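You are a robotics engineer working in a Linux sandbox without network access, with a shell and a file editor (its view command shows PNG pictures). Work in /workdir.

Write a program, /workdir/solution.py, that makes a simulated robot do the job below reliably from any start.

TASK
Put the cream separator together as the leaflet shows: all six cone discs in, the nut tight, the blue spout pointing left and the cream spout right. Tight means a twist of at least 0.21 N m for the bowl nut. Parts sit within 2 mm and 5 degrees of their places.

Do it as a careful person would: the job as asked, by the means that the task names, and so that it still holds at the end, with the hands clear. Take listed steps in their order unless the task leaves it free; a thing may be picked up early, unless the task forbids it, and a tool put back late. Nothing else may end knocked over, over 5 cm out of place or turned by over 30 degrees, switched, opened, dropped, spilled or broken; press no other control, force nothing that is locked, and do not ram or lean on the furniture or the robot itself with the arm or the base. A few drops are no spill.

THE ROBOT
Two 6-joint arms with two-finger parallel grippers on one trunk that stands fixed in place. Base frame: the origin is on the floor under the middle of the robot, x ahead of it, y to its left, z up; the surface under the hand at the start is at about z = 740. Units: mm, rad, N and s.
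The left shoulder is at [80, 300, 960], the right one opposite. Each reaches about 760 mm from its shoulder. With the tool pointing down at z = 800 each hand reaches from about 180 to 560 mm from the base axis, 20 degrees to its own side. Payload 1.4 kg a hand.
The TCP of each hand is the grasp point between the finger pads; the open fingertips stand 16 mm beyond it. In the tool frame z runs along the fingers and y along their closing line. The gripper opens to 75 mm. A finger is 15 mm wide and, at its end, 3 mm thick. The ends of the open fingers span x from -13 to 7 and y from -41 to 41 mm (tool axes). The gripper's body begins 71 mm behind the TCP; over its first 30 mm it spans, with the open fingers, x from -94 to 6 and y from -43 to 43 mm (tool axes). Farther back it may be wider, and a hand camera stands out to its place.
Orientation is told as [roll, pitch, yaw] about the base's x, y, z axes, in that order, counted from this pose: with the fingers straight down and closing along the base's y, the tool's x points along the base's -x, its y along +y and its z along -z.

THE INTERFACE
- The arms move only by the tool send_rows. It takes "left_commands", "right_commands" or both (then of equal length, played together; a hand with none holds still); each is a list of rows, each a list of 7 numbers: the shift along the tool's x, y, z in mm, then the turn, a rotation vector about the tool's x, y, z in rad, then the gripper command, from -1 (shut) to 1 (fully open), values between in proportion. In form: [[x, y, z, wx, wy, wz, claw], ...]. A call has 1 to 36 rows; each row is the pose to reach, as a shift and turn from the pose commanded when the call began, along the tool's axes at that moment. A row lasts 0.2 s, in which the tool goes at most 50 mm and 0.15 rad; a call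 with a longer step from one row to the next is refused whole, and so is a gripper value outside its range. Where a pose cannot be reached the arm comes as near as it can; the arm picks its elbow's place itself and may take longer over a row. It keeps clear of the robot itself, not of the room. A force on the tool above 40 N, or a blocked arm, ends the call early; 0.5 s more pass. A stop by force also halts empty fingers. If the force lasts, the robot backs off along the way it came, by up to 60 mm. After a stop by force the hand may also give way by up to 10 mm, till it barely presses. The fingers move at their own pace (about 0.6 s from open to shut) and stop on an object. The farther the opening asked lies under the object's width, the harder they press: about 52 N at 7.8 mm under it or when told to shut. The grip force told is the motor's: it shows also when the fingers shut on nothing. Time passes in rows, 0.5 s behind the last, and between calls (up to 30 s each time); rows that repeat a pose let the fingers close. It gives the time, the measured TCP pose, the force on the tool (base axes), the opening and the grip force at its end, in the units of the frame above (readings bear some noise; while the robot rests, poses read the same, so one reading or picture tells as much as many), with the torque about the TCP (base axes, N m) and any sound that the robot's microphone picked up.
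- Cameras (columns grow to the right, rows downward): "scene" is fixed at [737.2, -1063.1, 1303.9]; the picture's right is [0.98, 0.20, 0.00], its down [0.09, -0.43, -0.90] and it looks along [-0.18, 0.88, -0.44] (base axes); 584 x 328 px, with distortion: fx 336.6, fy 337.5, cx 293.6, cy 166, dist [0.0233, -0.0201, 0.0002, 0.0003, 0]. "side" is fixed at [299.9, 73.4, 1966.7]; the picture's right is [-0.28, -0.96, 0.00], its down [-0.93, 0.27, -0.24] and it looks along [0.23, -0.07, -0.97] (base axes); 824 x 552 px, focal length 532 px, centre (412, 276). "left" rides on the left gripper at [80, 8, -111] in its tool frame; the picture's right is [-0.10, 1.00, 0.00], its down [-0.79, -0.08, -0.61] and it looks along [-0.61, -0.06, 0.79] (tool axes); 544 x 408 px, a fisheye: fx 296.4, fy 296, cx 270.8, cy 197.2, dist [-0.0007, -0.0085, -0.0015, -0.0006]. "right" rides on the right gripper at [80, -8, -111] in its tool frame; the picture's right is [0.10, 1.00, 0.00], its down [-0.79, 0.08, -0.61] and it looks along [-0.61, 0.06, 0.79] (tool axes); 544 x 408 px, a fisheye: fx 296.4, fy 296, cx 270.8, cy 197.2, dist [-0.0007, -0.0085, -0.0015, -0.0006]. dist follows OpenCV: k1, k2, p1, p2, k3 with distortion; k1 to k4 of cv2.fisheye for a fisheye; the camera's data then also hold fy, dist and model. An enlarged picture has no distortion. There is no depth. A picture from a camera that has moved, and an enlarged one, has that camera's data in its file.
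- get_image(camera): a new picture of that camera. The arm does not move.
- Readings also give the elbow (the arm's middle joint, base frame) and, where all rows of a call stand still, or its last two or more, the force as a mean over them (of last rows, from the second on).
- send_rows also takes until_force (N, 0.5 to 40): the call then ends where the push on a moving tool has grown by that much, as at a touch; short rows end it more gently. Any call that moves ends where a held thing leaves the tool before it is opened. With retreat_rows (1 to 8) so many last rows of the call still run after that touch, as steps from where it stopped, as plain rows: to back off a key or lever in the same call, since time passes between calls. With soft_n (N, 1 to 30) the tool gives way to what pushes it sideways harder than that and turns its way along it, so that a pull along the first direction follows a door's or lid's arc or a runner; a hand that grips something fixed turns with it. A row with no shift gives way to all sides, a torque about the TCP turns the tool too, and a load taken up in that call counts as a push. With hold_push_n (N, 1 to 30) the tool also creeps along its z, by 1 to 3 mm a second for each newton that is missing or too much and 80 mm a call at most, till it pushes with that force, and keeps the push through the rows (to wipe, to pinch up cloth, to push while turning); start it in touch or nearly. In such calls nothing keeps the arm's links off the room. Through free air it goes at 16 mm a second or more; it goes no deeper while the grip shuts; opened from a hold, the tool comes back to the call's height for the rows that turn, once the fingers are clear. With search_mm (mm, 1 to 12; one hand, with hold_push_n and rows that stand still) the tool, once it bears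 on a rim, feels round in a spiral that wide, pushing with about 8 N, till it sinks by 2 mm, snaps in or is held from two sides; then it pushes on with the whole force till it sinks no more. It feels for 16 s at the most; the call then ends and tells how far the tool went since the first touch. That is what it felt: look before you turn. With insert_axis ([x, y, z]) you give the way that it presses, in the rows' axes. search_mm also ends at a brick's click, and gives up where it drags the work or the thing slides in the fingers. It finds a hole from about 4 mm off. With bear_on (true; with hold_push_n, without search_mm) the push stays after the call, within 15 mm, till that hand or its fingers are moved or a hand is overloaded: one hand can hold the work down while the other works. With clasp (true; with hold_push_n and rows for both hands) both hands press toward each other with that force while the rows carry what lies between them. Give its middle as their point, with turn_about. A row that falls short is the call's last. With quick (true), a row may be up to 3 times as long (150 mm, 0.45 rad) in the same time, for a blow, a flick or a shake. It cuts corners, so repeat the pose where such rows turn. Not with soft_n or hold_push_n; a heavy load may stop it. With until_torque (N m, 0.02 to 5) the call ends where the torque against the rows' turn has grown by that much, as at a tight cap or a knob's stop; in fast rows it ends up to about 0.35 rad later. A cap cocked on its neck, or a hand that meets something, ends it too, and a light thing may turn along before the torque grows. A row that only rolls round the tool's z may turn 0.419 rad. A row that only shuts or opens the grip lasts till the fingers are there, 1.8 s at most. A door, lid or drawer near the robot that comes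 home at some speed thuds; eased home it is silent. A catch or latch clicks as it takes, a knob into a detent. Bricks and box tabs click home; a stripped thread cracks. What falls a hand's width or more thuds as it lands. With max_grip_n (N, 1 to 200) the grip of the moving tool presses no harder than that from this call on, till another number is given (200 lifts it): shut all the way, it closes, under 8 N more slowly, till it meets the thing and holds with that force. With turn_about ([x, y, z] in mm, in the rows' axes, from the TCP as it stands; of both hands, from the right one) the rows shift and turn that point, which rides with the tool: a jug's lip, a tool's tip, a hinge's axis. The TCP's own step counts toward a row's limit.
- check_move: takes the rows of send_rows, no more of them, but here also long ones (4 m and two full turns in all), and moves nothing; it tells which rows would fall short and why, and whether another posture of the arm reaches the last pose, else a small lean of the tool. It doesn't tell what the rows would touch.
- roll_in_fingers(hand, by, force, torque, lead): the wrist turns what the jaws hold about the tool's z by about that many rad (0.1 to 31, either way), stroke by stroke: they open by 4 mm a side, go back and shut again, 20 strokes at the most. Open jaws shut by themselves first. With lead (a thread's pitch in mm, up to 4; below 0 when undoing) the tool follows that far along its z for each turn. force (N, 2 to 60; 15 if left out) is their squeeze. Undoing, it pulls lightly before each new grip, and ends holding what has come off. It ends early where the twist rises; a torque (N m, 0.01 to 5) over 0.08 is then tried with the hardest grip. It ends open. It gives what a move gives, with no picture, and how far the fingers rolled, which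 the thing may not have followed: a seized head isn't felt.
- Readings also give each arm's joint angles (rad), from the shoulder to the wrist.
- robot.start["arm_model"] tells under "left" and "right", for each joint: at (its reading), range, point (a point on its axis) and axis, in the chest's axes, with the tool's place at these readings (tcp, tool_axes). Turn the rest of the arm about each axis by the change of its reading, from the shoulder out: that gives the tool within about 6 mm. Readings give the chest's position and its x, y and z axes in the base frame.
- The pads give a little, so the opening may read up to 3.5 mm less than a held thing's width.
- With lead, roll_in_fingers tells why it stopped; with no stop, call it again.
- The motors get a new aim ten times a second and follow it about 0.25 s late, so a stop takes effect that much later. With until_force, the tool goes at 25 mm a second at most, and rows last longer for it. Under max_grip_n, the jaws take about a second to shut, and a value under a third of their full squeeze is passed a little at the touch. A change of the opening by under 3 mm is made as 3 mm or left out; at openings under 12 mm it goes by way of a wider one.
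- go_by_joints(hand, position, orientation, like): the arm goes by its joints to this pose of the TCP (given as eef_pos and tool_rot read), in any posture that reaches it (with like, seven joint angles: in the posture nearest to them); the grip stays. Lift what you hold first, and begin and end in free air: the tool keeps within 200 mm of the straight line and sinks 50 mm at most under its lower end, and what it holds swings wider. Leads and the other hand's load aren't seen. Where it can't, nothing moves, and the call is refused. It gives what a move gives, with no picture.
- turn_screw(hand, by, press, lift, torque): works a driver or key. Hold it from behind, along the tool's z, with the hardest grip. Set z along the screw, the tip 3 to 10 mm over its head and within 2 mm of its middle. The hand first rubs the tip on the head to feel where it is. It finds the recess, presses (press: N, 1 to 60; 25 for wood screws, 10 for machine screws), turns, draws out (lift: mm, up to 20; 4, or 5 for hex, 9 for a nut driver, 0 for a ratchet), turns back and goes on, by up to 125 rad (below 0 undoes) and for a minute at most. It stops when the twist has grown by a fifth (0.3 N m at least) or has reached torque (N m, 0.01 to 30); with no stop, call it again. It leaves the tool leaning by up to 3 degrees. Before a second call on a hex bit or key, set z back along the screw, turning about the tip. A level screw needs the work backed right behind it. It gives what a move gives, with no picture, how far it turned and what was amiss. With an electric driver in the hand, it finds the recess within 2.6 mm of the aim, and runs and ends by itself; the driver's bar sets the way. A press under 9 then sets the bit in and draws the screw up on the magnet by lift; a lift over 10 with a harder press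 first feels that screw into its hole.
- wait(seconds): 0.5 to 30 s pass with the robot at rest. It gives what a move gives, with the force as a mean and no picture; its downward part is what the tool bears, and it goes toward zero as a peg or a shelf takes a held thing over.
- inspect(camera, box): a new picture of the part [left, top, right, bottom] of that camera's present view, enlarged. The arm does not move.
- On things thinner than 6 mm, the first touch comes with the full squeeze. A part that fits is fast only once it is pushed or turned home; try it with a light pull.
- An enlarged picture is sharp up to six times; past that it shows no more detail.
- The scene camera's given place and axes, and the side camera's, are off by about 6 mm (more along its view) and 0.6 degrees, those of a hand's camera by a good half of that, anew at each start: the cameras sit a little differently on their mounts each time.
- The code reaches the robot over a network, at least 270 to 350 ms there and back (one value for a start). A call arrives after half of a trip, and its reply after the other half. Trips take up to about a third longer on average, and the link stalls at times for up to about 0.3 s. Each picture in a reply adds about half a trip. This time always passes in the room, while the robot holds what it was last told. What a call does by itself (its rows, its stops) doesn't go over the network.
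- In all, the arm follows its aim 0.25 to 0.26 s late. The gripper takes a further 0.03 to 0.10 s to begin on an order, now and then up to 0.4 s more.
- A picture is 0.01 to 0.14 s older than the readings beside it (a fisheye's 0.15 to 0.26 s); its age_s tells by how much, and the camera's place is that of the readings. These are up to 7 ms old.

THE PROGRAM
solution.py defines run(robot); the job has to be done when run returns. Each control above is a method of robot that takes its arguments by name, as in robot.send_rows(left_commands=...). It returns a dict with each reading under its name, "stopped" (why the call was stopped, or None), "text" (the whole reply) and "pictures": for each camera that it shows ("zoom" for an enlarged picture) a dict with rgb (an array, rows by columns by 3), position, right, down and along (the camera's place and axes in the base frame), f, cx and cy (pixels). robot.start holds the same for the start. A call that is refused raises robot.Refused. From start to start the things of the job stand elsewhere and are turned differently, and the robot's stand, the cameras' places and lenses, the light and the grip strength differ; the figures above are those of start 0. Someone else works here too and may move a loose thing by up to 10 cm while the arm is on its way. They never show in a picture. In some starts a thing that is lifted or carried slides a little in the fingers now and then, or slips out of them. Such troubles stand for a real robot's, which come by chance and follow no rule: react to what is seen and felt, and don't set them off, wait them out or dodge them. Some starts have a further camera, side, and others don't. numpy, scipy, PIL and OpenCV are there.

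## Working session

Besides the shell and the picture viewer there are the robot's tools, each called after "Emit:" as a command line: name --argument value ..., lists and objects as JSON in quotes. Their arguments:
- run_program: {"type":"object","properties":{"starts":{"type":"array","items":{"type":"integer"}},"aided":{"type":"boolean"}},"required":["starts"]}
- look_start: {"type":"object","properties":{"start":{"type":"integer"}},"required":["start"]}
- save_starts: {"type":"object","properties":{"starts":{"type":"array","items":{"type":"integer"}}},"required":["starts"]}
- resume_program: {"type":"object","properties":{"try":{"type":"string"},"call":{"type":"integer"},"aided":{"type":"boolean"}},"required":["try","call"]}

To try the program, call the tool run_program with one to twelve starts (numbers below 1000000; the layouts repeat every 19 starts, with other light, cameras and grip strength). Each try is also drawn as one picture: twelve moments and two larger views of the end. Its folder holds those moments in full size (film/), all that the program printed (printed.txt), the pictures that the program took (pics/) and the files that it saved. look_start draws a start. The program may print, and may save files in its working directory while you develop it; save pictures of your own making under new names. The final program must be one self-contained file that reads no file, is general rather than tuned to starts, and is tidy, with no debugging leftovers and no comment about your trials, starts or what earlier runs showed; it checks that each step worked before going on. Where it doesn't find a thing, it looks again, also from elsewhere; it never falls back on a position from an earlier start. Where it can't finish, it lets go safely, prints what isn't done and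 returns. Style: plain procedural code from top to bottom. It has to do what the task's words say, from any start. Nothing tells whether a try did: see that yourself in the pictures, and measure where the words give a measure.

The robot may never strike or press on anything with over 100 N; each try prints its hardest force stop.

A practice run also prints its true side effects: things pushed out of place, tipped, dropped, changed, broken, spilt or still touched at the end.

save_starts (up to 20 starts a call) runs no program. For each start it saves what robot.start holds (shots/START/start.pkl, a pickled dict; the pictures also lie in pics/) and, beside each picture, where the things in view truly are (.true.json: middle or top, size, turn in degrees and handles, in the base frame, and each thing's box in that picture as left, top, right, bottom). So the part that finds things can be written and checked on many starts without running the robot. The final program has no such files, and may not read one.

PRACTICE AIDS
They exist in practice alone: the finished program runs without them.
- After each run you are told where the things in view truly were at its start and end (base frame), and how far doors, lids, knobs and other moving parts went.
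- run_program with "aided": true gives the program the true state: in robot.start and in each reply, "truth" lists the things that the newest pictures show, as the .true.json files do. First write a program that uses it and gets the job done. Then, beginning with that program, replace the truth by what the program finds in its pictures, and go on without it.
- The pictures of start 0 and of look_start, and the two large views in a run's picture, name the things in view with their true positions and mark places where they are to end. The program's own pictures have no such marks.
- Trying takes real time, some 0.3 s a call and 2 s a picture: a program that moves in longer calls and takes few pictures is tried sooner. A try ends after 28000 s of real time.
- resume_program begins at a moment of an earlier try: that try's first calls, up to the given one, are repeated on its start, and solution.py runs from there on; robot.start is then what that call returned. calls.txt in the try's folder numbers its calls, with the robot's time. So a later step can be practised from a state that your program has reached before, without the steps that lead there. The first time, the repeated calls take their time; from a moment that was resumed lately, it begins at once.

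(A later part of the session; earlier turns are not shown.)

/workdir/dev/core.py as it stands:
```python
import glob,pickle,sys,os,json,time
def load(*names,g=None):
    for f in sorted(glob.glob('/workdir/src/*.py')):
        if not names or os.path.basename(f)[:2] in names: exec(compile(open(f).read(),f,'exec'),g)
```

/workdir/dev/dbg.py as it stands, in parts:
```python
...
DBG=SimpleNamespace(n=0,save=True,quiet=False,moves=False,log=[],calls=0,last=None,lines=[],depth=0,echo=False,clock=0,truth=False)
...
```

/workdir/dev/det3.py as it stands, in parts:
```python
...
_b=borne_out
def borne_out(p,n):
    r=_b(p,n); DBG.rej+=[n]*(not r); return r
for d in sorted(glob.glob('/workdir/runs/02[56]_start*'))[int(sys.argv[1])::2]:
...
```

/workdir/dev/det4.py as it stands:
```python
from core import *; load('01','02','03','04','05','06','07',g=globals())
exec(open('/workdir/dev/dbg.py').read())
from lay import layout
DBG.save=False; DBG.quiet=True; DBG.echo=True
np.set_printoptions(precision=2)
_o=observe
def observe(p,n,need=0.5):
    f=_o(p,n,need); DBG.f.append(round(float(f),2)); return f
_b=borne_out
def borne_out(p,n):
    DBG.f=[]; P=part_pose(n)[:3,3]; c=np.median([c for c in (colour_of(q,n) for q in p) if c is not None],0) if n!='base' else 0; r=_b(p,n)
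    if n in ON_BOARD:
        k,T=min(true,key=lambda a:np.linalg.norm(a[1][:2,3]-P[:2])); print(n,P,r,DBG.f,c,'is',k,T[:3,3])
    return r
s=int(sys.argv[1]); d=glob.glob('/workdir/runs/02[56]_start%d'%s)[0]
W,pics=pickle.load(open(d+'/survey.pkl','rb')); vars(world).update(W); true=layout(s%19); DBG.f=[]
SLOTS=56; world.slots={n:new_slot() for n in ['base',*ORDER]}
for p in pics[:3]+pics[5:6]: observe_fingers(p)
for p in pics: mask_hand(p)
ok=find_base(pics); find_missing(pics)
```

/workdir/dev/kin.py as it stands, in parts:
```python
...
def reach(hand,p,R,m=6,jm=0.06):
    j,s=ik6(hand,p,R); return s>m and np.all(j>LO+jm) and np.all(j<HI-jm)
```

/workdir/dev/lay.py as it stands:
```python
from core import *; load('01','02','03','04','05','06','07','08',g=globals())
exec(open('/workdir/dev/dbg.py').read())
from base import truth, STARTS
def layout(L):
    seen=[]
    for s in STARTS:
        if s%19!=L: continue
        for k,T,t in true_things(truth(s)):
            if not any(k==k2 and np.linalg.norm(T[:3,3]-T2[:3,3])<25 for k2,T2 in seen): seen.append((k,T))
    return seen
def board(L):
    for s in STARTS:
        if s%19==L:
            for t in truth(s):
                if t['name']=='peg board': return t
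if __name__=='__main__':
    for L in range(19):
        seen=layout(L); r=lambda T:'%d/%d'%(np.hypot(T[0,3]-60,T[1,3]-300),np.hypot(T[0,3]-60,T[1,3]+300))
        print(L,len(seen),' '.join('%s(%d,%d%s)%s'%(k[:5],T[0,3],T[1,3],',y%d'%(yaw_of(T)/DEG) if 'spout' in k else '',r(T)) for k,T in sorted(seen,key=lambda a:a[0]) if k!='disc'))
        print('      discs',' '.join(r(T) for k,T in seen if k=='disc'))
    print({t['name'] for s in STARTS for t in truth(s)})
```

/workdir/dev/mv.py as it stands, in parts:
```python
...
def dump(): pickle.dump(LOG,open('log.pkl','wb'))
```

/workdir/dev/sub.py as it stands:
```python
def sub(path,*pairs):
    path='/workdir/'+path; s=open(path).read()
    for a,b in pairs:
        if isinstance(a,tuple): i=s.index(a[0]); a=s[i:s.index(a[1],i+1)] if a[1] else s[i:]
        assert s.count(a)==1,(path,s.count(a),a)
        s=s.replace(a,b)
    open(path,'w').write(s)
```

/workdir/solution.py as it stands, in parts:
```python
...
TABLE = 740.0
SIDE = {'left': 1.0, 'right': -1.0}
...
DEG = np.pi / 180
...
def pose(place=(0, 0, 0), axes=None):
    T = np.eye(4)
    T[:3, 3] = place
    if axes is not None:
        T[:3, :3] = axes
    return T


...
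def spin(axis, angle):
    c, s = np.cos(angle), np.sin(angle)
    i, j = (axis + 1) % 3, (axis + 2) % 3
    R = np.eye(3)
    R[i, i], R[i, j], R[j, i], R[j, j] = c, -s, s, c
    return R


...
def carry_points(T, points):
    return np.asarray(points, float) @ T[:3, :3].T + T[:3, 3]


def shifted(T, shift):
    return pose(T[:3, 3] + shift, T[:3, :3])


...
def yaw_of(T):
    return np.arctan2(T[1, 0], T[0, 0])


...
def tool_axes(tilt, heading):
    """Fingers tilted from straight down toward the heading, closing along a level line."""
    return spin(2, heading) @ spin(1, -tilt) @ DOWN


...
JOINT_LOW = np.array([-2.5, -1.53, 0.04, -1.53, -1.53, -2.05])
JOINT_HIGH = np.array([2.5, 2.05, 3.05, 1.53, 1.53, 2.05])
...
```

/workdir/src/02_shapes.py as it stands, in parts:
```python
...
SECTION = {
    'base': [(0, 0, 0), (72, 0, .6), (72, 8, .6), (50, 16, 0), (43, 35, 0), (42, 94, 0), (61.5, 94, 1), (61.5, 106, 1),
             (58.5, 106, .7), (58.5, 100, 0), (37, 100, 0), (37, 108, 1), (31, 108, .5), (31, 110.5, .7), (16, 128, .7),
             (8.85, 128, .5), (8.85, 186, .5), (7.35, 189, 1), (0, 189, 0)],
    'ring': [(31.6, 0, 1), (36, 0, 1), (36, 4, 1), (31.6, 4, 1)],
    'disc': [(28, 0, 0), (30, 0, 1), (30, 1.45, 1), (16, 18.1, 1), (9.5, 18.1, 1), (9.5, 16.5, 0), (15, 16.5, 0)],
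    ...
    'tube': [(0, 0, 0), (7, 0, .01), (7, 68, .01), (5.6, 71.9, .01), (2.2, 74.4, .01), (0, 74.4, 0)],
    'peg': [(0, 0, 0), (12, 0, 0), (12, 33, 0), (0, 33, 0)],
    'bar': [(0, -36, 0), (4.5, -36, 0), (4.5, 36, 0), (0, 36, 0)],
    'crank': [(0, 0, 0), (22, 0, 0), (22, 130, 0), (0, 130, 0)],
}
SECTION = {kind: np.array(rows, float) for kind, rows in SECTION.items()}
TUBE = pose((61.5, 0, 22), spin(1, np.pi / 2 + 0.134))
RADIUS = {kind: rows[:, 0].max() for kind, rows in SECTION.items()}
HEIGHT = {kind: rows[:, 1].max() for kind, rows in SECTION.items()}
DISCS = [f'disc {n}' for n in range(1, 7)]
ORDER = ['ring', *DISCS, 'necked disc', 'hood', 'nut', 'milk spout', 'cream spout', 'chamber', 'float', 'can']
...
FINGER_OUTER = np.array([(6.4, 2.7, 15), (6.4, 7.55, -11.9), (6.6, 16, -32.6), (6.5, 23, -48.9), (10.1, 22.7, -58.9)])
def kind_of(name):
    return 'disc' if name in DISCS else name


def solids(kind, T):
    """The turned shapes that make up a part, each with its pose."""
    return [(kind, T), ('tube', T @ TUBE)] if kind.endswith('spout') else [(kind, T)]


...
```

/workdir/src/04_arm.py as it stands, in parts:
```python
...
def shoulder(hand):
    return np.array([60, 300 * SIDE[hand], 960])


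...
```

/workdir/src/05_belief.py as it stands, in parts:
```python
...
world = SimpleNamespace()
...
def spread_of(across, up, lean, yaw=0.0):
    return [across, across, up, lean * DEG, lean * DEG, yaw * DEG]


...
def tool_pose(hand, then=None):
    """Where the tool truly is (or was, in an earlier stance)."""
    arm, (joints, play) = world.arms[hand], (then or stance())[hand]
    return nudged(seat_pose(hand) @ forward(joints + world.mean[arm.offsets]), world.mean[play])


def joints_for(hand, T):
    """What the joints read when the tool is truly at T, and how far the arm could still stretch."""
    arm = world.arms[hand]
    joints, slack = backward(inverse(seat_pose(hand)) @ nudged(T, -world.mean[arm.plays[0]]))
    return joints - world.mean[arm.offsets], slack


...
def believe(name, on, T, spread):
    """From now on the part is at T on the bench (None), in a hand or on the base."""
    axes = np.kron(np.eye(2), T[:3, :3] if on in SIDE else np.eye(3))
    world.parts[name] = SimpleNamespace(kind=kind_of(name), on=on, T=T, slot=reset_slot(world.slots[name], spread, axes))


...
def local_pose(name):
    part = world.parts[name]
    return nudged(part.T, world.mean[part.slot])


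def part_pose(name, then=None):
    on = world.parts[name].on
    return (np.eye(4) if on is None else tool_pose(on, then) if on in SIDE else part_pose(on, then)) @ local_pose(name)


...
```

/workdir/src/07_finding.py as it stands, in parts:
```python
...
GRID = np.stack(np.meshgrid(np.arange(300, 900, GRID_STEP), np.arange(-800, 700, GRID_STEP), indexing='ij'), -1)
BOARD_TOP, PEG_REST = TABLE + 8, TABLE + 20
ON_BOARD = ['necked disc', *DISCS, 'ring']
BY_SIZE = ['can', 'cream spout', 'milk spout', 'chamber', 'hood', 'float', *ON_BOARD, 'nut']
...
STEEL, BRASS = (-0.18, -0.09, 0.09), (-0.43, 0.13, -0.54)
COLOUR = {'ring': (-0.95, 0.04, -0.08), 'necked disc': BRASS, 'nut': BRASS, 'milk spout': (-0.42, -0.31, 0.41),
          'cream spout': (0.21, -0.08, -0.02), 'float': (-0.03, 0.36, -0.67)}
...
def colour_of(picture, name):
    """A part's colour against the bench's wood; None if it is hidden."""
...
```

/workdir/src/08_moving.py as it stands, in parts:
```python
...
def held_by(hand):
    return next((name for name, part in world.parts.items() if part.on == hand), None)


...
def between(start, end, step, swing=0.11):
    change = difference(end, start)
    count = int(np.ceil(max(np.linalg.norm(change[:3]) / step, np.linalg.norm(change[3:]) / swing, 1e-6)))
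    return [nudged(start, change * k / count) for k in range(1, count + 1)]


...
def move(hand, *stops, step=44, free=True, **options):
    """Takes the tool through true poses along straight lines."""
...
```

```bash
cd /workdir/dev; python - <<'E'
from sub import sub
sub('src/07_finding.py',("ON_BOARD = ['necked disc', *DISCS, 'ring']","ON_BOARD = ['necked disc', 'ring', *DISCS]"))
sub('dev/det3.py',("    r=_b(p,n); DBG.rej+=[n]*(not r); return r","""    c=np.median([c for c in (colour_of(q,n) for q in p) if c is not None],0) if n!='base' else np.zeros(3); DBG.f=[]
    r=_b(p,n); DBG.rej+=[n]*(not r); COLS.append((kind_of(n),r,c,sorted(DBG.f)[-2:])); return r
COLS=[]; _o=observe
def observe(p,n,need=0.5):
    f=_o(p,n,need); DBG.f.append(f); return f"""))
open('det3.py','a').write("pickle.dump(COLS,open('/workdir/tmp/cols%s.pkl'%sys.argv[1],'wb'))\n")
E
export OMP_NUM_THREADS=1; python det3.py 0 > ../tmp/d0.txt 2>&1 & python det3.py 1 > ../tmp/d1.txt 2>&1; wait; cut -c1-90 ../tmp/d0.txt ../tmp/d1.txt
python - <<'E'
import pickle,numpy as np
np.set_printoptions(precision=2,suppress=True)
C=pickle.load(open('../tmp/cols0.pkl','rb'))+pickle.load(open('../tmp/cols1.pkl','rb'))
for k in dict.fromkeys(c[0] for c in C):
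    a=np.array([c[2] for c in C if c[0]==k and c[1]]); f=np.array([c[3] for c in C if c[0]==k and c[1]])
    print(k,len(a),a.min(0),np.median(a,0),a.max(0),'fits',f.min(0),np.median(f,0))
print([c for c in C if not c[1]])
E
```

```text
19 True missing [] worst can 6.6 rejected [] time 16 [ 0.   0.6 -0.9 -1.3  0.2  3.7] [ 0.6
21 True missing [] worst can 5.1 rejected ['hood'] time 16 [-0.2  0.6 -0.8  2.3 -1.2 -1.8]
23 True missing [] worst can 7.8 rejected [] time 16 [ 0.2  0.8 -1.1  1.6 -0.4 -2.1] [-0.6
25 True missing [] worst chamber 7.6 rejected [] time 16 [-0.2  0.7 -0.2 -2.2 -0.7 -1.1] [
27 True missing [] worst float 5.3 rejected [] time 16 [ 0.8  0.7 -0.6  3.1  1.5  0.6] [-0
29 True missing [] worst milk spout 6.3 rejected [] time 16 [ 0.9  0.3 -0.8  3.8  1.9 -0.7
31 True missing [] worst chamber 7.2 rejected [] time 16 [-0.3  0.2  0.1 -1.2 -0.5 -1. ] [
33 True missing [] worst can 4.9 rejected [] time 16 [-0.1  0.3 -0.8  2.1  0.3  0.2] [-0.4
35 True missing [] worst can 5.9 rejected [] time 16 [-0.1  0.3 -0.6  0.9 -0.9 -0.8] [ 0.6
37 True missing [] worst milk spout 10.3 rejected [] time 16 [-0.2  0.4 -0.7 -3.4 -0.1 -1.
20 True missing [] worst milk spout 7.1 rejected [] time 15 [ 0.6  0.4 -0.6  2.4  1.5  0.5
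22 True missing [] worst can 6.9 rejected [] time 15 [ 0.1  0.8 -0.9  3.1 -1.2 -2.7] [ 0.2
24 True missing [] worst can 5.2 rejected [] time 16 [-0.3  0.4 -0.6  6.9  0.8 -1. ] [ 0.5
26 True missing [] worst chamber 7.3 rejected [] time 16 [ 0.3  0.3 -0.5 -3.2 -0.8  3.7] [
28 True missing [] worst ring 21.5 rejected [] time 17 [-0.4  0.3 -0.  -2.6 -1.7  1.3] [-0
30 True missing [] worst milk spout 12.3 rejected [] time 16 [ 0.1  0.5 -0.4 -1.8 -0.7 -1.
32 True missing [] worst milk spout 6.3 rejected [] time 16 [-0.   0.5 -0.8  1.5 -0.5 -2.1
34 True missing [] worst can 5.7 rejected [] time 16 [ 1.   0.9 -1.   2.1  2.9 -0.2] [ 0.1
36 True missing [] worst milk spout 14.5 rejected [] time 16 [ 0.6  0.6 -0.7 -0.4  0.9 -0.
base 19 [0. 0. 0.] [0. 0. 0.] [0. 0. 0.] fits [0.66 0.67] [0.74 0.75]
can 19 [-0.45 -0.14  0.03] [-0.13 -0.1   0.09] [-0.03 -0.06  0.15] fits [0.62 0.67] [0.72 0.76]
cream spout 19 [ 0.07 -0.1  -0.05] [ 0.19 -0.08 -0.02] [ 0.25 -0.03  0.  ] fits [0.68 0.7 ] [0.75 0.79]
milk spout 19 [-0.66 -0.37  0.37] [-0.41 -0.32  0.42] [-0.32 -0.21  0.48] fits [0.63 0.65] [0.69 0.72]
chamber 19 [-0.29 -0.13  0.05] [-0.08 -0.1   0.09] [ 0.09 -0.04  0.13] fits [0.71 0.72] [0.74 0.77]
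hood 19 [-0.47 -0.12  0.03] [-0.24 -0.07  0.07] [-0.04  0.05  0.16] fits [0.69 0.75] [0.79 0.81]
float 19 [-0.19  0.33 -0.82] [-0.03  0.37 -0.68] [ 0.1   0.42 -0.6 ] fits [0.71 0.75] [0.77 0.81]
necked disc 19 [-0.5   0.11 -0.67] [-0.35  0.14 -0.53] [-0.28  0.19 -0.46] fits [0.72 0.72] [0.76 0.78]
ring 19 [-1.12 -0.01 -0.14] [-0.76  0.04 -0.04] [-0.51  0.12  0.02] fits [0.76 0.84] [0.95 0.95]
disc 114 [-0.52 -0.16  0.01] [-0.14 -0.1   0.1 ] [0.33 0.03 0.16] fits [0.72 0.75] [0.8  0.83]
nut 19 [-0.79  0.04 -0.72] [-0.47  0.11 -0.56] [-0.27  0.26 -0.46] fits [0.6  0.64] [0.72 0.75]
[('hood', False, array([-0.22,  0.03, -0.08]), [np.float64(0.5280317313591067), np.float64(0.5315964636735516)])]
```

```bash
cd /workdir/dev; export OMP_NUM_THREADS=1; python det4.py 28; python lay.py | head -40
```

```text
necked disc [485.  60. 760.] True [0.75, 0.79, 0.71, 0.69, 0.71, 0.78, 0.72, 0.67] [-0.31  0.14 -0.52] is necked disc [487.  59. 760.]
ring [410. 325. 740.] True [0.55, 0.0, 0.84, 0.76, 0.0, 0.37, 0.0, 0.0] [-0.51  0.01 -0.02] is ring [404. 325. 760.]
disc 1 [400. 150. 760.] True [0.87, 0.81, 0.78, 0.66, 0.0, 0.76, 0.73, 0.0] [-0.13 -0.13  0.12] is disc [399. 150. 760.]
disc 2 [490. 150. 760.] True [0.82, 0.82, 0.81, 0.77, 0.0, 0.69, 0.7, 0.0] [-0.08 -0.11  0.11] is disc [489. 147. 760.]
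disc 3 [395.  65. 760.] True [0.8, 0.77, 0.0, 0.79, 0.76, 0.75, 0.74, 0.74] [-0.13 -0.1   0.12] is disc [397.  62. 760.]
disc 4 [490. 235. 760.] True [0.78, 0.84, 0.71, 0.76, 0.0, 0.7, 0.72, 0.0] [-0.11 -0.11  0.14] is disc [492. 235. 760.]
disc 5 [495. 325. 760.] True [0.84, 0.79, 0.72, 0.7, 0.0, 0.73, 0.0, 0.69] [-0.16 -0.09  0.1 ] is disc [494. 323. 760.]
disc 6 [400. 240. 760.] True [0.8, 0.0, 0.7, 0.72, 0.0, 0.74, 0.0, 0.0] [-0.12 -0.15  0.15] is disc [402. 238. 760.]
0 15 can(707,-496)1025/676 chamb(648,-283)828/588 cream(439,-275,y-96)689/380 float(526,-559)977/533 hood(479,-68)557/478 milk (662,20,y117)664/682 necke(482,58)486/553 nut(395,-79)505/401 ring(395,323)335/707
      discs 340/630 366/557 410/488 425/753 429/681 450/614
1 15 can(701,-527)1046/680 chamb(805,-247)924/746 cream(557,-252,y-96)743/500 float(515,-559)972/523 hood(502,-100)596/485 milk (701,30,y84)695/721 necke(541,29)552/582 nut(409,-176)590/370 ring(478,301)418/732
      discs 418/656 437/584 471/517 508/780 508/709 523/643
2 15 can(680,-534)1039/662 chamb(621,-296)818/561 cream(440,-248,y-79)667/384 float(488,-573)972/507 hood(751,-243)878/693 milk (671,198,y-93)620/789 necke(525,81)513/601 nut(471,-50)539/481 ring(446,349)389/755
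      discs 384/679 399/606 432/537 478/801 473/730 486/663
3 15 can(661,-392)916/608 chamb(711,-96)761/682 cream(499,-100,y-97)594/482 float(461,-381)790/409 hood(747,32)737/763 milk (640,280,y87)580/820 necke(518,106)497/612 nut(437,22)468/495 ring(409,363)354/749
      discs 356/676 379/606 418/543 444/800 445/731 463/668
4 15 can(799,-486)1078/762 chamb(696,-210)815/642 cream(425,-249,y-89)659/368 float(504,-440)862/465 hood(491,-130)608/463 milk (655,177,y-84)607/763 necke(494,56)497/561 nut(457,-43)524/472 ring(437,328)378/732
      discs 370/653 384/576 416/502 466/774 460/698 471/627
5 15 can(709,-452)993/666 chamb(773,-49)793/755 cream(525,-191,y-65)676/477 float(488,-451)864/453 hood(481,13)509/524 milk (699,204,y121)646/814 necke(517,198)468/675 nut(413,-66)508/423 ring(432,464)406/849
      discs 377/770 369/694 380/620 489/891 465/816 459/744
6 15 can(656,-449)957/614 chamb(695,-235)830/638 cream(447,-303,y-99)717/387 float(486,-566)965/502 hood(477,-69)556/476 milk (690,152,y93)648/776 necke(516,72)509/588 nut(365,-55)468/391 ring(458,345)400/757
      discs 389/678 398/602 426/530 488/799 479/725 486/654
7 15 can(730,-448)1004/686 chamb(713,-163)800/667 cream(481,-207,y-77)660/431 float(457,-412)815/412 hood(491,-71)568/488 milk (684,152,y-21)641/771 necke(532,73)523/601 nut(421,-34)491/448 ring(450,340)392/749
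      discs 390/674 408/602 442/536 481/797 480/727 494/661
8 15 can(700,-530)1048/680 chamb(794,-229)904/737 cream(521,-223,y-97)697/467 float(440,-553)933/456 hood(612,9)624/632 milk (651,179,y105)603/761 necke(501,58)503/568 nut(482,-33)537/499 ring(404,320)344/709
      discs 353/635 382/564 427/499 434/758 441/690 465/625
9 15 can(616,-484)961/585 chamb(772,-156)845/726 cream(445,-284,y14)700/385 float(420,-548)921/437 hood(598,24)604/628 milk (634,211,y72)581/769 necke(487,59)490/557 nut(450,-63)532/456 ring(404,325)344/713
      discs 347/637 370/563 412/494 434/759 436/687 455/619
10 15 can(762,-344)952/703 chamb(765,-99)810/733 cream(535,-215,y88)701/483 float(557,-413)869/509 hood(503,70)499/577 milk (687,300,y96)627/868 necke(548,197)498/696 nut(419,37)445/492 ring(456,461)427/857
      discs 403/781 398/707 411/636 511/902 492/830 488/761
11 15 can(678,-501)1011/649 chamb(706,-243)843/648 cream(436,-243,y-89)660/380 float(486,-553)953/495 hood(751,-44)771/736 milk (647,105,y95)618/713 necke(496,72)492/573 nut(425,-55)509/439 ring(428,343)370/740
      discs 363/662 376/586 410/513 459/782 452/709 464/638
12 15 can(745,-393)974/691 chamb(787,-141)850/744 cream(500,-250,y-92)704/443 float(522,-534)953/517 hood(534,-31)578/545 milk (717,260,y-100)658/863 necke(542,113)517/634 nut(448,-149)593/416 ring(445,375)392/777
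      discs 388/703 402/633 435/567 481/827 477/757 490/693
13 15 can(751,-413)992/700 chamb(679,-119)747/644 cream(521,-101,y-175)612/502 float(517,-268)729/458 hood(524,94)507/608 milk (690,226,y89)634/820 necke(553,199)503/701 nut(574,-1)595/594 ring(448,458)418/851
      discs 399/776 398/705 416/637 505/900 488/830 488/763
14 15 can(586,-554)1002/584 chamb(653,-261)816/594 cream(464,-260,y-95)690/406 float(366,-479)836/354 hood(490,-63)562/490 milk (639,92,y-89)615/700 necke(499,71)495/574 nut(483,-146)614/450 ring(399,332)340/717
      discs 347/643 374/572 419/507 430/766 436/697 458/633
15 15 can(744,-400)978/691 chamb(706,-194)813/654 cream(500,-200,y-90)666/451 float(478,-410)823/432 hood(467,-4)508/503 milk (715,241,y-108)658/849 necke(548,93)530/626 nut(529,-99)615/510 ring(471,361)415/778
      discs 406/702 417/630 446/562 504/826 496/754 506/688
16 15 can(713,-546)1068/697 chamb(687,-230)820/630 cream(497,-224,y-88)682/444 float(523,-422)857/478 hood(504,-50)565/509 milk (692,154,y-74)649/779 necke(548,51)547/601 nut(418,-70)514/425 ring(460,315)400/733
      discs 406/661 430/593 469/530 490/786 495/719 514/657
17 15 can(583,-658)1091/633 chamb(728,-409)974/676 cream(518,-324,y-159)774/459 float(411,-522)893/415 hood(461,-180)625/418 milk (661,65,y98)645/703 necke(513,-36)564/524 nut(367,-161)553/337 ring(429,230)375/645
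      discs 399/574 440/508 493/450 464/699 484/634 518/575
18 15 can(721,-487)1027/686 chamb(739,-239)866/681 cream(426,-277,y-92)683/367 float(430,-468)852/406 hood(487,-72)566/484 milk (658,82,y-87)636/710 necke(532,84)519/608 nut(480,-169)629/439 ring(416,337)357/729
      discs 368/660 398/594 443/535 448/785 455/720 480/660
{'milk can', 'cone disc', 'sealing ring', 'peg board', 'float', 'bowl hood', 'necked disc', 'cream spout', 'milk spout', 'bowl nut', 'float chamber'}
```

```bash
cd /workdir/dev; python - <<'E'
from sub import sub
sub('src/07_finding.py',("'ring': (-0.95, 0.04, -0.08)","'ring': (-0.7, 0.04, -0.04)"))
sub('src/02_shapes.py',("""    'peg': [(0, 0, 0), (12, 0, 0), (12, 33, 0), (0, 33, 0)],
    'bar': [(0, -36, 0), (4.5, -36, 0), (4.5, 36, 0), (0, 36, 0)],
""","""    'board': [(0, 0, 0), (56, 0, 0), (56, 8, 0), (0, 8, 0)],
    'peg': [(0, 0, 0), (12, 0, 0), (12, 41, 0), (0, 41, 0)],
    'bar': [(0, 0, 0), (4.5, 0, 0), (4.5, 36, 0), (0, 36, 0)],
"""))
E
cat > ../src/09_room.py <<'E'
# ---------------------------------------------------------------- room to move
# The hand and what it holds are covered with balls (x, y, z, radius); all else is turned shapes.

FAR, CELL = 80.0, 0.5


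def distance_map(section):
    """The distance to a turned shape, by height and radius."""
    outside = np.ones((int((190 + 2 * FAR) / CELL), int((90 + FAR) / CELL)), np.uint8)
    cv2.fillPoly(outside, [np.round((section[:, :2] + [0, FAR]) / CELL).astype(np.int32)], 0)
    return cv2.distanceTransform(outside, cv2.DIST_L2, cv2.DIST_MASK_PRECISE) * CELL


DISTANCE = {shape: distance_map(section) for shape, section in SECTION.items()}


def hand_balls(hand, opening):
    """The balls round the fingertips, and those round the rest of the hand."""
    z = np.array([14, 7, 0, -7, -14, -23, -33, -44, -56])
    half = np.interp(-z, -FINGER_OUTER[:, 2], FINGER_OUTER[:, 1]) / 2
    front = np.interp(-z, [-15, 3, 24, 62], [-4.6, -19.5, -32.2, -58]) + 0.7 * half
    back = 6.7 - 0.7 * half
    fingers = np.vstack([np.c_[x, sign * (opening / 2 + half), z, half]
                         for x in (front, (front + back) / 2, back) for sign in (1, -1)])
    body = [(x, y, depth, 6) for x in (0, -30, -60, -88) for y in (-37, -18, 0, 18, 37) for depth in (-72, -95)]
    camera = [(x, y * SIDE[hand], depth, 0) for x in (80, 108) for y in (-3, 8, 19) for depth in (-106, -128)]
    wrist = [(60, 0, -125, 14), (30, 0, -130, 14), (-44, 0, -125, 32), (-44, 0, -160, 34), (-95, 0, -180, 42),
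             (-44, 0, -200, 42), (-44, 0, -240, 42)]
    return fingers[fingers[:, 2] > -15], np.vstack([fingers[fingers[:, 2] <= -15], body, camera, wrist])


def part_balls(kind, T):
    rings = [carry_points(place, circle(r, z, int(r / 2.5) + 1)) for shape, place in solids(kind, T)
             for r, z, _ in np.vstack([SECTION[shape], (SECTION[shape][1:] + SECTION[shape][:-1]) / 2])]
    points = np.vstack(rings)
    points = points[np.unique(np.round(points / 12), axis=0, return_index=True)[1]]
    return np.c_[points, np.full(len(points), 2)]


def note_fixtures():
    """Takes from the first look where the pegs and the crank stand, and which part of the bench is known to be there."""
    base = part_pose('base')[:3, 3]
    world.fixtures = [('crank', pose(base + [0, 0, 29], spin(1, np.pi / 2)))]
    pegs = {name: np.r_[part_pose(name)[:2, 3], TABLE] for name in ON_BOARD
            if name in world.parts and part_pose(name)[2, 3] > BOARD_TOP + 6}
    for name, place in pegs.items():
        world.fixtures += [('board', pose(place)), ('peg', pose(place))]
        if name == 'ring' and len(pegs) > 1:
            way = sorted((other - place for other in pegs.values()), key=np.linalg.norm)[1]
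            for angle in np.arctan2(way[1], way[0]) + np.arange(4) * np.pi / 2:
                world.fixtures.append(('bar', pose(place + [0, 0, 16], spin(2, angle) @ spin(1, np.pi / 2))))
    feet = [carry_points(part_pose(name), circle(RADIUS[part.kind], 0, 12)) for name, part in world.parts.items()]
    world.bench = cv2.convexHull(np.vstack(feet)[:, :2].astype(np.float32))


def obstacles(*without):
    return world.fixtures + [solid for name, part in world.parts.items() if part.on not in SIDE and name not in without
                             for solid in solids(part.kind, part_pose(name))]


def gap(poses, balls, things, walls=True):
    """For each pose, how near the balls come to the things, and to the bench and the leaflet behind the base."""
    points = carry_points(poses, balls[:, :3]).astype(np.float32)
    least = np.full(points.shape[:-1], FAR, np.float32)
    if not points.size:
        return least.min(-1)
    if walls:
        base = part_pose('base')[:3, 3]
        leaflet = np.maximum(base[0] + 195 - points[..., 0], base[1] + 80 - points[..., 1])
        least = np.minimum(least, np.minimum(points[..., 2] - TABLE, leaflet))
    low, high = points.reshape(-1, 3).min(0), points.reshape(-1, 3).max(0)
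    for shape, T in things:
        middle = carry_points(T, [0, 0, HEIGHT[shape] / 2])
        if np.linalg.norm(middle - np.clip(middle, low, high)) < np.hypot(RADIUS[shape], HEIGHT[shape] / 2) + 60:
            x, y, z = np.moveaxis((points - T[:3, 3].astype(np.float32)) @ T[:3, :3].astype(np.float32), -1, 0)
            rows, columns = DISTANCE[shape].shape
            at = np.clip((z + FAR) / CELL, 0, rows - 1), np.minimum(np.sqrt(x * x + y * y) / CELL, columns - 1)
            least = np.minimum(least, DISTANCE[shape][at[0].astype(np.int32), at[1].astype(np.int32)])
    return (least - balls[:, 3]).min(-1)


def reach_margin(hand, tools):
    """How far within the arm's reach and its joints' ranges these poses lie, on a scale like that of the gaps."""
    joints, slack = joints_for(hand, tools)
    return np.minimum((slack - 4) / 2, 60 * (np.minimum(joints - JOINT_LOW, JOINT_HIGH - joints).min(-1) - 0.02))


def drawn_in(hand, T, least=0):
    """T, brought toward the shoulder by that much at least, and as far as the arm's reach demands."""
    way = (shoulder(hand) - T[:3, 3]) * [1, 1, 0]
    tries = shifted(T, np.arange(least, 300, 10)[:, None] * way / np.linalg.norm(way))
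    return tries[np.argmax(joints_for(hand, tries)[1] > 6)]


def route(hand, goal, opening):
    """The stops on the way to a pose that best keeps the hand and its load off all things, and within reach."""
    start, name, things = tool_pose(hand), held_by(hand), obstacles()
    balls = np.vstack(hand_balls(hand, opening))
    if name:
        balls = np.vstack([balls, part_balls(kind_of(name), local_pose(name))])
    ways = [[goal]]
    for height in np.arange(min(start[2, 3], goal[2, 3]) + 30, 1140, 40):
        for pull in (0, 90):
            stops = [drawn_in(hand, raised(T, max(0, height - T[2, 3])), pull) for T in (start, goal)]
            ways.append([T for T, end in zip(stops, (start, goal)) if not np.allclose(T, end)] + [goal])
    best, least = None, np.inf
    for way in ways:
        poses = np.array([T for a, b in zip([start] + way, way) for T in between(a, b, 15, 0.1)])
        cost = len(poses) + 5 * len(way) + 30 * np.sum(np.maximum(0, -reach_margin(hand, poses)))
        if cost < least:
            room = gap(poses, balls, things)
            cost += np.sum(np.maximum(0, 30 - room) ** 2 / 25 + 50 * np.maximum(0, 7 - room))
        if cost < least:
            best, least = way, cost
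    return best


def travel(hand, goal, opening=None):
    return move(hand, *route(hand, goal, world.arms[hand].opening if opening is None else opening), opening=opening)


E
cat > ../src/10_planning.py <<'E'
# ---------------------------------------------------------------- choosing grips

def grip(wall, low, top, opening, width, force, tilts, slant=0, lean=0):
    """wall: the radius at which the fingers pinch a wall (0: they take the part between them); low and top: the
    heights of the fingers' lowest corner and of the gripped face's top; slant: how far the part may lean on its way
    over the spindle; lean: that of the wall."""
    return SimpleNamespace(wall=wall, low=low, top=top, opening=opening, width=width, force=force,
                           tilts=np.array(tilts) * DEG, slant=slant * DEG, lean=lean * DEG)


GRIP = {
    'ring': grip(33.8, -3, 4, 18, 4.3, 10, (40, 44, 47, 50), slant=12),
    'disc': grip(0, -6.5, 1, 75, 58.5, 15, (38, 42, 45, 48, 51), slant=6),
    'necked disc': grip(0, 20, 36, 45, 23.8, 20, (40, 45, 50, 55)),
    'hood': grip(0, 53, 67, 55, 32.8, 30, (45, 50, 55, 60, 64)),
    'nut': grip(0, 3.5, 12, 50, 27.4, 20, (40, 43, 46, 49)),
    'milk spout': grip(60, 24, 42, 16, 4.5, 200, (45, 50, 55)),
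    'cream spout': grip(60, 24, 42, 16, 4.5, 200, (45, 50, 55)),
    'chamber': grip(34.5, 42, 56, 16, 4.5, 200, (50, 55, 59, 62)),
    'float': grip(0, 13, 25, 26, 11.5, 15, (42, 47, 51), slant=6),
    'can': grip(84.3, 64, 86, 18, 5, 200, (50, 55, 60, 65), lean=5.5),
}
FINGER_CORNER = np.array([6.7, 0, 15])
TURNS = np.arange(36) * 10 * DEG

# Heights of each part's foot above the base's: on arriving over the spindle, at the places where it may catch on
# the way down (the last is where it is let go), and when it sits.
WAY_DOWN = {
    'ring': (204, [124], 108), **{name: (204, [163, 120 + 4 * n], 114 + 4 * n) for n, name in enumerate(DISCS)},
    'necked disc': (204, [163, 145], 137.5), 'hood': (204, [130, 116], 112), 'nut': (204, [186], 179),
    'milk spout': (204, [150, 98], 100), 'cream spout': (204, [160, 134], 136), 'chamber': (204, [170], 172),
    'float': (242, [201], 198), 'can': (242, [220, 210], 212),
}
POINTING = {'milk spout': np.pi / 2, 'cream spout': -np.pi / 2}


def on_axis(height):
    return pose(carry_points(part_pose('base'), [0, 0, height]))


def upright(T):
    return pose(T[:3, 3], spin(2, yaw_of(T)))


def grip_pose(kind, tilt, side=0, flat=False):
    """The tool's pose in the frame of a part, which may lie flat on a surface that the fingers can't pass."""
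    way = GRIP[kind]
    low = max(way.low, 0.3) if flat else way.low
    axes = spin(0, -side * way.lean) @ tool_axes(tilt, 0)
    ahead = max(0, (way.top - low) * np.tan(tilt) - 7) / 3
    return pose([ahead, side * way.wall, low] - axes @ FINGER_CORNER, axes)


def grips_of(kind, flat):
    """All grips on a part: a row for each tilt and side, a column for each turn round it."""
    first = [grip_pose(kind, tilt, side, flat) for tilt in GRIP[kind].tilts for side in ((1, -1) if GRIP[kind].wall else (0,))]
    return pose(axes=spin(2, TURNS)) @ np.array(first)[:, None]


def slanted(kind, tools, top, angle):
    """The tool's poses, tilted further by the angle about the top of the part that it holds."""
    yaw = np.arctan2(tools[..., 1, 2], tools[..., 0, 2])
    tilting = pose(top, spin(2, yaw) @ spin(1, -angle) @ spin(2, -yaw))
    return tilting @ shifted(tools, -top)


def effort(hand, kind, tools, highest, T, things):
    """What it costs in risk to hold a part at T with the tool in these poses, and to reach the highest ones."""
    margin = np.minimum(reach_margin(hand, tools), reach_margin(hand, highest))
    near, (tips, rest) = margin > 0, hand_balls(hand, GRIP[kind].opening)
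    apart = [(shape, P) for shape, P in things
             if shape == 'bar' or shape != 'board' and np.linalg.norm(P[:2, 3] - T[:2, 3]) > 15]
    room = np.minimum(gap(tools[near], rest, things), gap(tools[near], tips, apart, walls=False))
    margin[near] = np.minimum(margin[near], room - 4)
    return np.where(margin > 0, 6 / np.maximum(margin, 1e-3), np.inf) + 0.5 * joints_for(hand, tools)[0][..., 4] ** 2


def bench_effort(name, T, things):
    """The effort of each hand's grips on a part at T."""
    kind = kind_of(name)
    tools = T @ grips_of(kind, T[2, 3] < BOARD_TOP + 6)
    return np.array([effort(hand, kind, tools, raised(tools, 30), T, things) for hand in SIDE])


def base_effort(hand, name, grips, things):
    """The effort of setting a part on the base with these grips."""
    kind, (arrival, gates, _) = kind_of(name), WAY_DOWN[name]
    facing = pose(axes=spin(2, POINTING.get(name, 0.0)))
    T, above = on_axis(gates[-1]) @ facing, on_axis(arrival) @ facing
    costs = []
    for slant in {0.0, GRIP[kind].slant / 2, GRIP[kind].slant}:
        tools, highest = [slanted(kind, P @ grips, carry_points(P, [0, 0, HEIGHT[kind]]), slant) for P in (T, above)]
        costs.append(effort(hand, kind, tools, highest, T, things) + 0.1 * slant / DEG)
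    return np.min(costs, 0)


def free_spots(name, things):
    """Places on the bench where a part can be set down, and what it costs for each way that it may point there."""
    kind = kind_of(name)
    balls, found = part_balls(kind, np.eye(4)), []
    for spot in GRID[::8, ::8].reshape(-1, 2):
        if cv2.pointPolygonTest(world.bench, tuple(spot), True) > 0.8 * RADIUS[kind]:
            turns = TURNS if name in POINTING else np.zeros(1)
            room = gap(pose([*spot, TABLE], spin(2, turns)), balls, things, walls=False) - 12
            if room.max() > 0:
                found.append((pose([*spot, TABLE]), np.where(room > 0, 6 / np.maximum(room, 1e-3), np.inf) + 0 * TURNS))
    return found


def plan(name):
    """The next move toward the base: a hand, its grip on the part, and the place on the bench where it is to go first
    (None for the base). Going by way of the bench turns a spout round, or passes a part to the other hand."""
    kind, things, T = kind_of(name), obstacles(name), upright(part_pose(name))
    grips = grips_of(kind, T[2, 3] < BOARD_TOP + 6)
    own = np.zeros((2, *grips.shape[:2]))
    if name in POINTING:
        room = [gap(grips, np.vstack(hand_balls(hand, GRIP[kind].opening)), [('tube', TUBE)], walls=False) for hand in SIDE]
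        own = np.where(np.array(room) > 8, 0, np.inf)
    picking = bench_effort(name, T, things) + own
    direct = np.array([base_effort(hand, name, grips, things) for hand in SIDE])
    if name not in POINTING:
        direct = direct.min(2, keepdims=True) + own
    holding, targets = direct, np.full(direct.shape, None)
    if np.min(picking + direct) > 5 and np.isfinite(picking).any():
        spots = free_spots(name, things)
        efforts = np.array([bench_effort(name, spot, things) for spot, _ in spots]).reshape(-1, *own.shape)
        efforts = np.stack([np.roll(efforts, -turn, -1) + own for turn in range(len(TURNS))], 1).reshape(-1, *own.shape)
        places = [spot @ pose(axes=spin(2, yaw)) for spot, _ in spots for yaw in TURNS]
        for _ in range(3 if spots else 0):
            onward = 3 + (efforts + holding).min((1, 2, 3)) + np.ravel([cost for _, cost in spots])
            relay = efforts + onward[:, None, None, None]
            holding, targets = np.minimum(direct, relay.min(0)), np.where(relay.min(0) < direct, relay.argmin(0), None)
    best = np.unravel_index(np.argmin(picking + holding), own.shape)
    if not np.isfinite((picking + holding)[best]):
        return None
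    return SimpleNamespace(hand=list(SIDE)[best[0]], grip=grips[best[1:]], cost=(picking + holding)[best],
                           spot=None if targets[best] is None else places[targets[best]])


E
cat > plan1.py <<'E'
from core import *; load(g=globals())
exec(open('/workdir/dev/dbg.py').read())
DBG.echo=True
def setup(L):
    vars(world).update(pickle.load(open('/workdir/tmp/found%d.pkl'%L,'rb')))
    for h,a in world.arms.items(): world.mean[a.plays]=0
    if part_pose('ring')[2,3]<755: believe('ring',None,pose([404,325,760]),spread_of(1,1,1))
    note_fixtures()
def desc(p,T):
    G=T@p.grip; return '%s t%d h%d c%.1f'%(p.hand[0].upper(),round(np.arccos(-G[2,2])/DEG),round(np.arctan2(G[1,2],G[0,2])/DEG),p.cost)
if __name__=='__main__':
  for L in map(int,sys.argv[1:]):
    setup(L); out=[]; t0=time.time()
    for name in ORDER:
        s=name[:5]+':'
        for k in range(4):
            p=plan(name)
            if p is None: s+=' NONE'; break
            s+=' '+desc(p,upright(part_pose(name)))
            if p.spot is None: break
            s+=' ->(%d,%d)'%tuple(p.spot[:2,3]); believe(name,None,p.spot,spread_of(1,1,1))
        believe(name,'base',pose([0,0,WAY_DOWN[name][2]],spin(2,POINTING.get(name,0.))),spread_of(1,1,1))
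        if 'NONE' in s or '->' in s or p.cost>3.5: out.append(s)
    print(L,'%.0fs'%(time.time()-t0),' | '.join(out),flush=True)
E
export OMP_NUM_THREADS=1; python plan1.py 0 1 2 3 4 5 6 7 8 9 > ../tmp/d0.txt 2>&1 & python plan1.py 10 11 12 13 14 15 16 17 18 > ../tmp/d1.txt 2>&1; wait; cat ../tmp/d0.txt ../tmp/d1.txt
```

```text
0 0s ring: L t50 h40 c4.3
1 1s ring: NONE | disc : L t45 h-10 c15.7 ->(620,-40) R t38 h-20 c5.3 | disc : L t45 h-20 c15.5 ->(620,-40) R t38 h-20 c5.3 | milk : R t55 h51 c3.9 | chamb: NONE
2 1s ring: L t50 h40 c4.1 | milk : L t45 h-70 c12.3 ->(660,120) L t50 h-40 c7.5 ->(660,40) R t55 h30 c2.5
3 0s ring: L t50 h50 c4.5 | hood: NONE
4 1s ring: L t50 h40 c4.2 | milk : L t45 h57 c5.8 ->(420,-80) R t45 h70 c1.1 | can: NONE
5 0s ring: L t50 h40 c3.9 | chamb: NONE
6 1s ring: L t50 h40 c4.2 | milk : L t45 h-37 c5.1 ->(420,-120) R t45 h40 c0.9
7 1s ring: L t50 h40 c4.1 | disc : NONE | disc : NONE | nut: NONE | milk : NONE | float: R t51 h-20 c13.4
8 1s ring: L t50 h-40 c4.1 | milk : L t45 h-24 c6.0 ->(660,80) L t55 h-40 c2.0 | chamb: NONE
9 1s ring: L t50 h40 c4.0 | milk : L t45 h32 c6.6 ->(620,80) R t50 h0 c1.7 | chamb: NONE
10 1s ring: L t50 h40 c4.0 | cream: R t45 h-71 c4.9 ->(500,-120) L t50 h-60 c1.0 | chamb: NONE | float: R t42 h-10 c7.3 ->(500,-160) L t47 h-50 c3.8 | can: R t60 h17 c4.3 ->(540,-160) L t60 h-57 c0.6
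11 1s ring: L t50 h40 c4.4 | hood: NONE | milk : L t45 h-73 c6.7 ->(660,40) R t55 h40 c1.8
12 2s ring: L t50 h50 c4.1 | disc : L t42 h0 c6.9 ->(460,-80) R t45 h30 c2.6 | disc : L t42 h-20 c6.8 ->(460,-80) R t45 h30 c2.6 | disc : L t42 h-60 c6.9 ->(460,-80) R t45 h30 c2.6 | disc : L t42 h0 c6.6 ->(460,-80) R t45 h30 c2.6 | nut: NONE | milk : L t50 h52 c11.0 ->(500,-80) R t55 h80 c2.2 | chamb: NONE | float: R t51 h-30 c12.2
13 1s ring: L t50 h50 c4.1 | nut: R t40 h50 c22.3 ->(460,40) L t49 h-30 c3.6 | float: R t42 h0 c7.3 ->(540,-120) L t47 h-40 c3.8
14 1s ring: L t50 h-40 c4.1 | milk : L t45 h42 c5.7 ->(420,-80) R t45 h80 c1.1
15 1s ring: L t50 h40 c4.1 | disc : L t51 h-10 c4.2 | disc : L t51 h0 c4.3 | disc : L t51 h10 c4.2 | disc : L t51 h-10 c4.3 | nut: R t49 h-20 c4.2 | milk : L t50 h54 c10.2 ->(500,-40) R t55 h70 c2.0
16 1s ring: L t50 h40 c15.0 | disc : L t45 h0 c8.1 ->(460,-120) R t45 h0 c2.2 | disc : L t45 h-20 c7.9 ->(460,-120) R t45 h0 c2.2 | milk : L t45 h36 c9.6 ->(500,-80) R t50 h110 c3.6
17 1s ring: R t50 h50 c3.9 | disc : L t45 h-20 c8.0 ->(620,-40) R t38 h20 c0.6 | milk : L t50 h-66 c5.5 ->(420,-200) R t45 h20 c1.1
18 1s ring: L t50 h50 c4.1 | disc : L t38 h-80 c5.3 ->(420,-120) R t42 h20 c0.6 | disc : L t38 h0 c5.0 ->(420,-120) R t42 h20 c0.6 | milk : L t45 h5 c5.8 ->(420,-120) R t45 h100 c1.7
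```

```bash
cd /workdir/dev; python - <<'E'
from sub import sub
sub('src/10_planning.py',
("(40, 44, 47, 50), slant=12)","(40, 44, 47, 50), slant=16)"),
("(38, 42, 45, 48, 51), slant=6)","(38, 42, 45, 48, 51), slant=10)"),
("(40, 43, 46, 49)),","(40, 43, 46, 49), slant=6),"),
("(42, 47, 51), slant=6)","(42, 47, 51), slant=8)"),
("(50, 55, 60, 65), lean=5.5)","(50, 55, 60, 65, 69), lean=5.5)"),
("""        tools, highest = [slanted(kind, P @ grips, carry_points(P, [0, 0, HEIGHT[kind]]), slant) for P in (T, above)]
""","""        tools, highest = slanted(kind, T, grips, slant), slanted(kind, above, grips, slant + 4 * DEG)
"""),
(("def slanted(","def effort("),'''def slanted(kind, T, grips, angle):
    """The tool's poses for grips on a part at T, tilted further by the angle about the part's top."""
    tools, top = T @ grips, carry_points(T, [0, 0, HEIGHT[kind]])
    yaw = np.arctan2(tools[..., 1, 2], tools[..., 0, 2])
    return pose(top, spin(2, yaw) @ spin(1, -angle) @ spin(2, -yaw)) @ shifted(tools, -top)


'''),
("GRID[::8, ::8]","GRID[::4, ::4]"),("walls=False) - 12","walls=False) - 6"),
)
sub('dev/plan1.py',("if p is None: s+=' NONE'; break","""if p is None:
                s+=' NONE'; T=upright(part_pose(name)); k=kind_of(name); tools=T@grips_of(k,True)
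                for h in SIDE:
                    sl=joints_for(h,tools)[1]; tips,rest=hand_balls(h,GRIP[k].opening); ok=gap(tools,rest,obstacles(name))>4
                    s+=' %s slack %.0f free %.0f'%(h[0],sl.max(),np.where(ok,sl,-999).max())
                break"""),("p.cost>3.5","p.cost>4.6"))
E
export OMP_NUM_THREADS=1; python plan1.py 0 1 2 3 4 5 6 7 8 9 > ../tmp/d0.txt 2>&1 & python plan1.py 10 11 12 13 14 15 16 17 18 > ../tmp/d1.txt 2>&1; wait; cat ../tmp/d0.txt ../tmp/d1.txt
```

```text
0 0s 
1 3s ring: L t50 h-50 c6.8 | disc : L t45 h-10 c5.4 ->(440,-240) R t42 h-30 c0.8 | disc : L t45 h-20 c5.1 ->(440,-240) R t42 h-30 c0.8 | chamb: NONE l slack -189 free -214 r slack -1 free -17
2 2s milk : L t45 h50 c5.4 ->(440,-60) R t45 h70 c1.1
3 0s hood: NONE l slack 4 free 2 r slack -44 free -69
4 2s milk : L t45 h57 c5.7 ->(420,-80) R t45 h70 c1.1 | can: NONE l slack -319 free -319 r slack -13 free -13
5 0s chamb: NONE l slack -43 free -61 r slack -16 free -22
6 2s milk : L t45 h-37 c5.0 ->(420,-140) R t45 h20 c1.0
7 2s milk : L t45 h-41 c7.1 ->(460,-60) R t50 h-10 c1.4
8 0s chamb: NONE l slack -166 free -188 r slack -3 free -3
9 0s chamb: NONE l slack -125 free -137 r slack 0 free -12
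10 4s cream: R t45 h-71 c4.6 ->(500,-100) L t50 h-60 c0.7 | chamb: NONE l slack -71 free -107 r slack -11 free -11 | float: R t42 h-10 c6.1 ->(440,20) L t42 h-40 c2.6
11 2s hood: NONE l slack -46 free -46 r slack -3 free -36 | milk : L t45 h-23 c5.1 ->(440,-100) R t45 h10 c1.1
12 2s milk : L t45 h32 c6.4 ->(480,-20) R t50 h50 c1.3 | chamb: NONE l slack -128 free -173 r slack -31 free -44
13 3s nut: R t40 h50 c20.3 ->(460,60) L t46 h-30 c1.6 | float: R t42 h0 c6.1 ->(480,-40) L t42 h-40 c2.6
14 2s milk : L t45 h-28 c5.4 ->(400,-100) R t45 h50 c1.3
15 2s milk : L t45 h34 c7.8 ->(500,-40) R t55 h30 c2.1
16 2s milk : L t45 h36 c7.3 ->(460,-80) R t45 h50 c1.5
17 3s disc : L t45 h-20 c4.9 ->(400,-260) R t38 h10 c0.5 | milk : L t50 h-16 c5.3 ->(420,-220) R t45 h0 c1.0
18 2s milk : L t45 h5 c5.8 ->(420,-120) R t45 h100 c1.7
```

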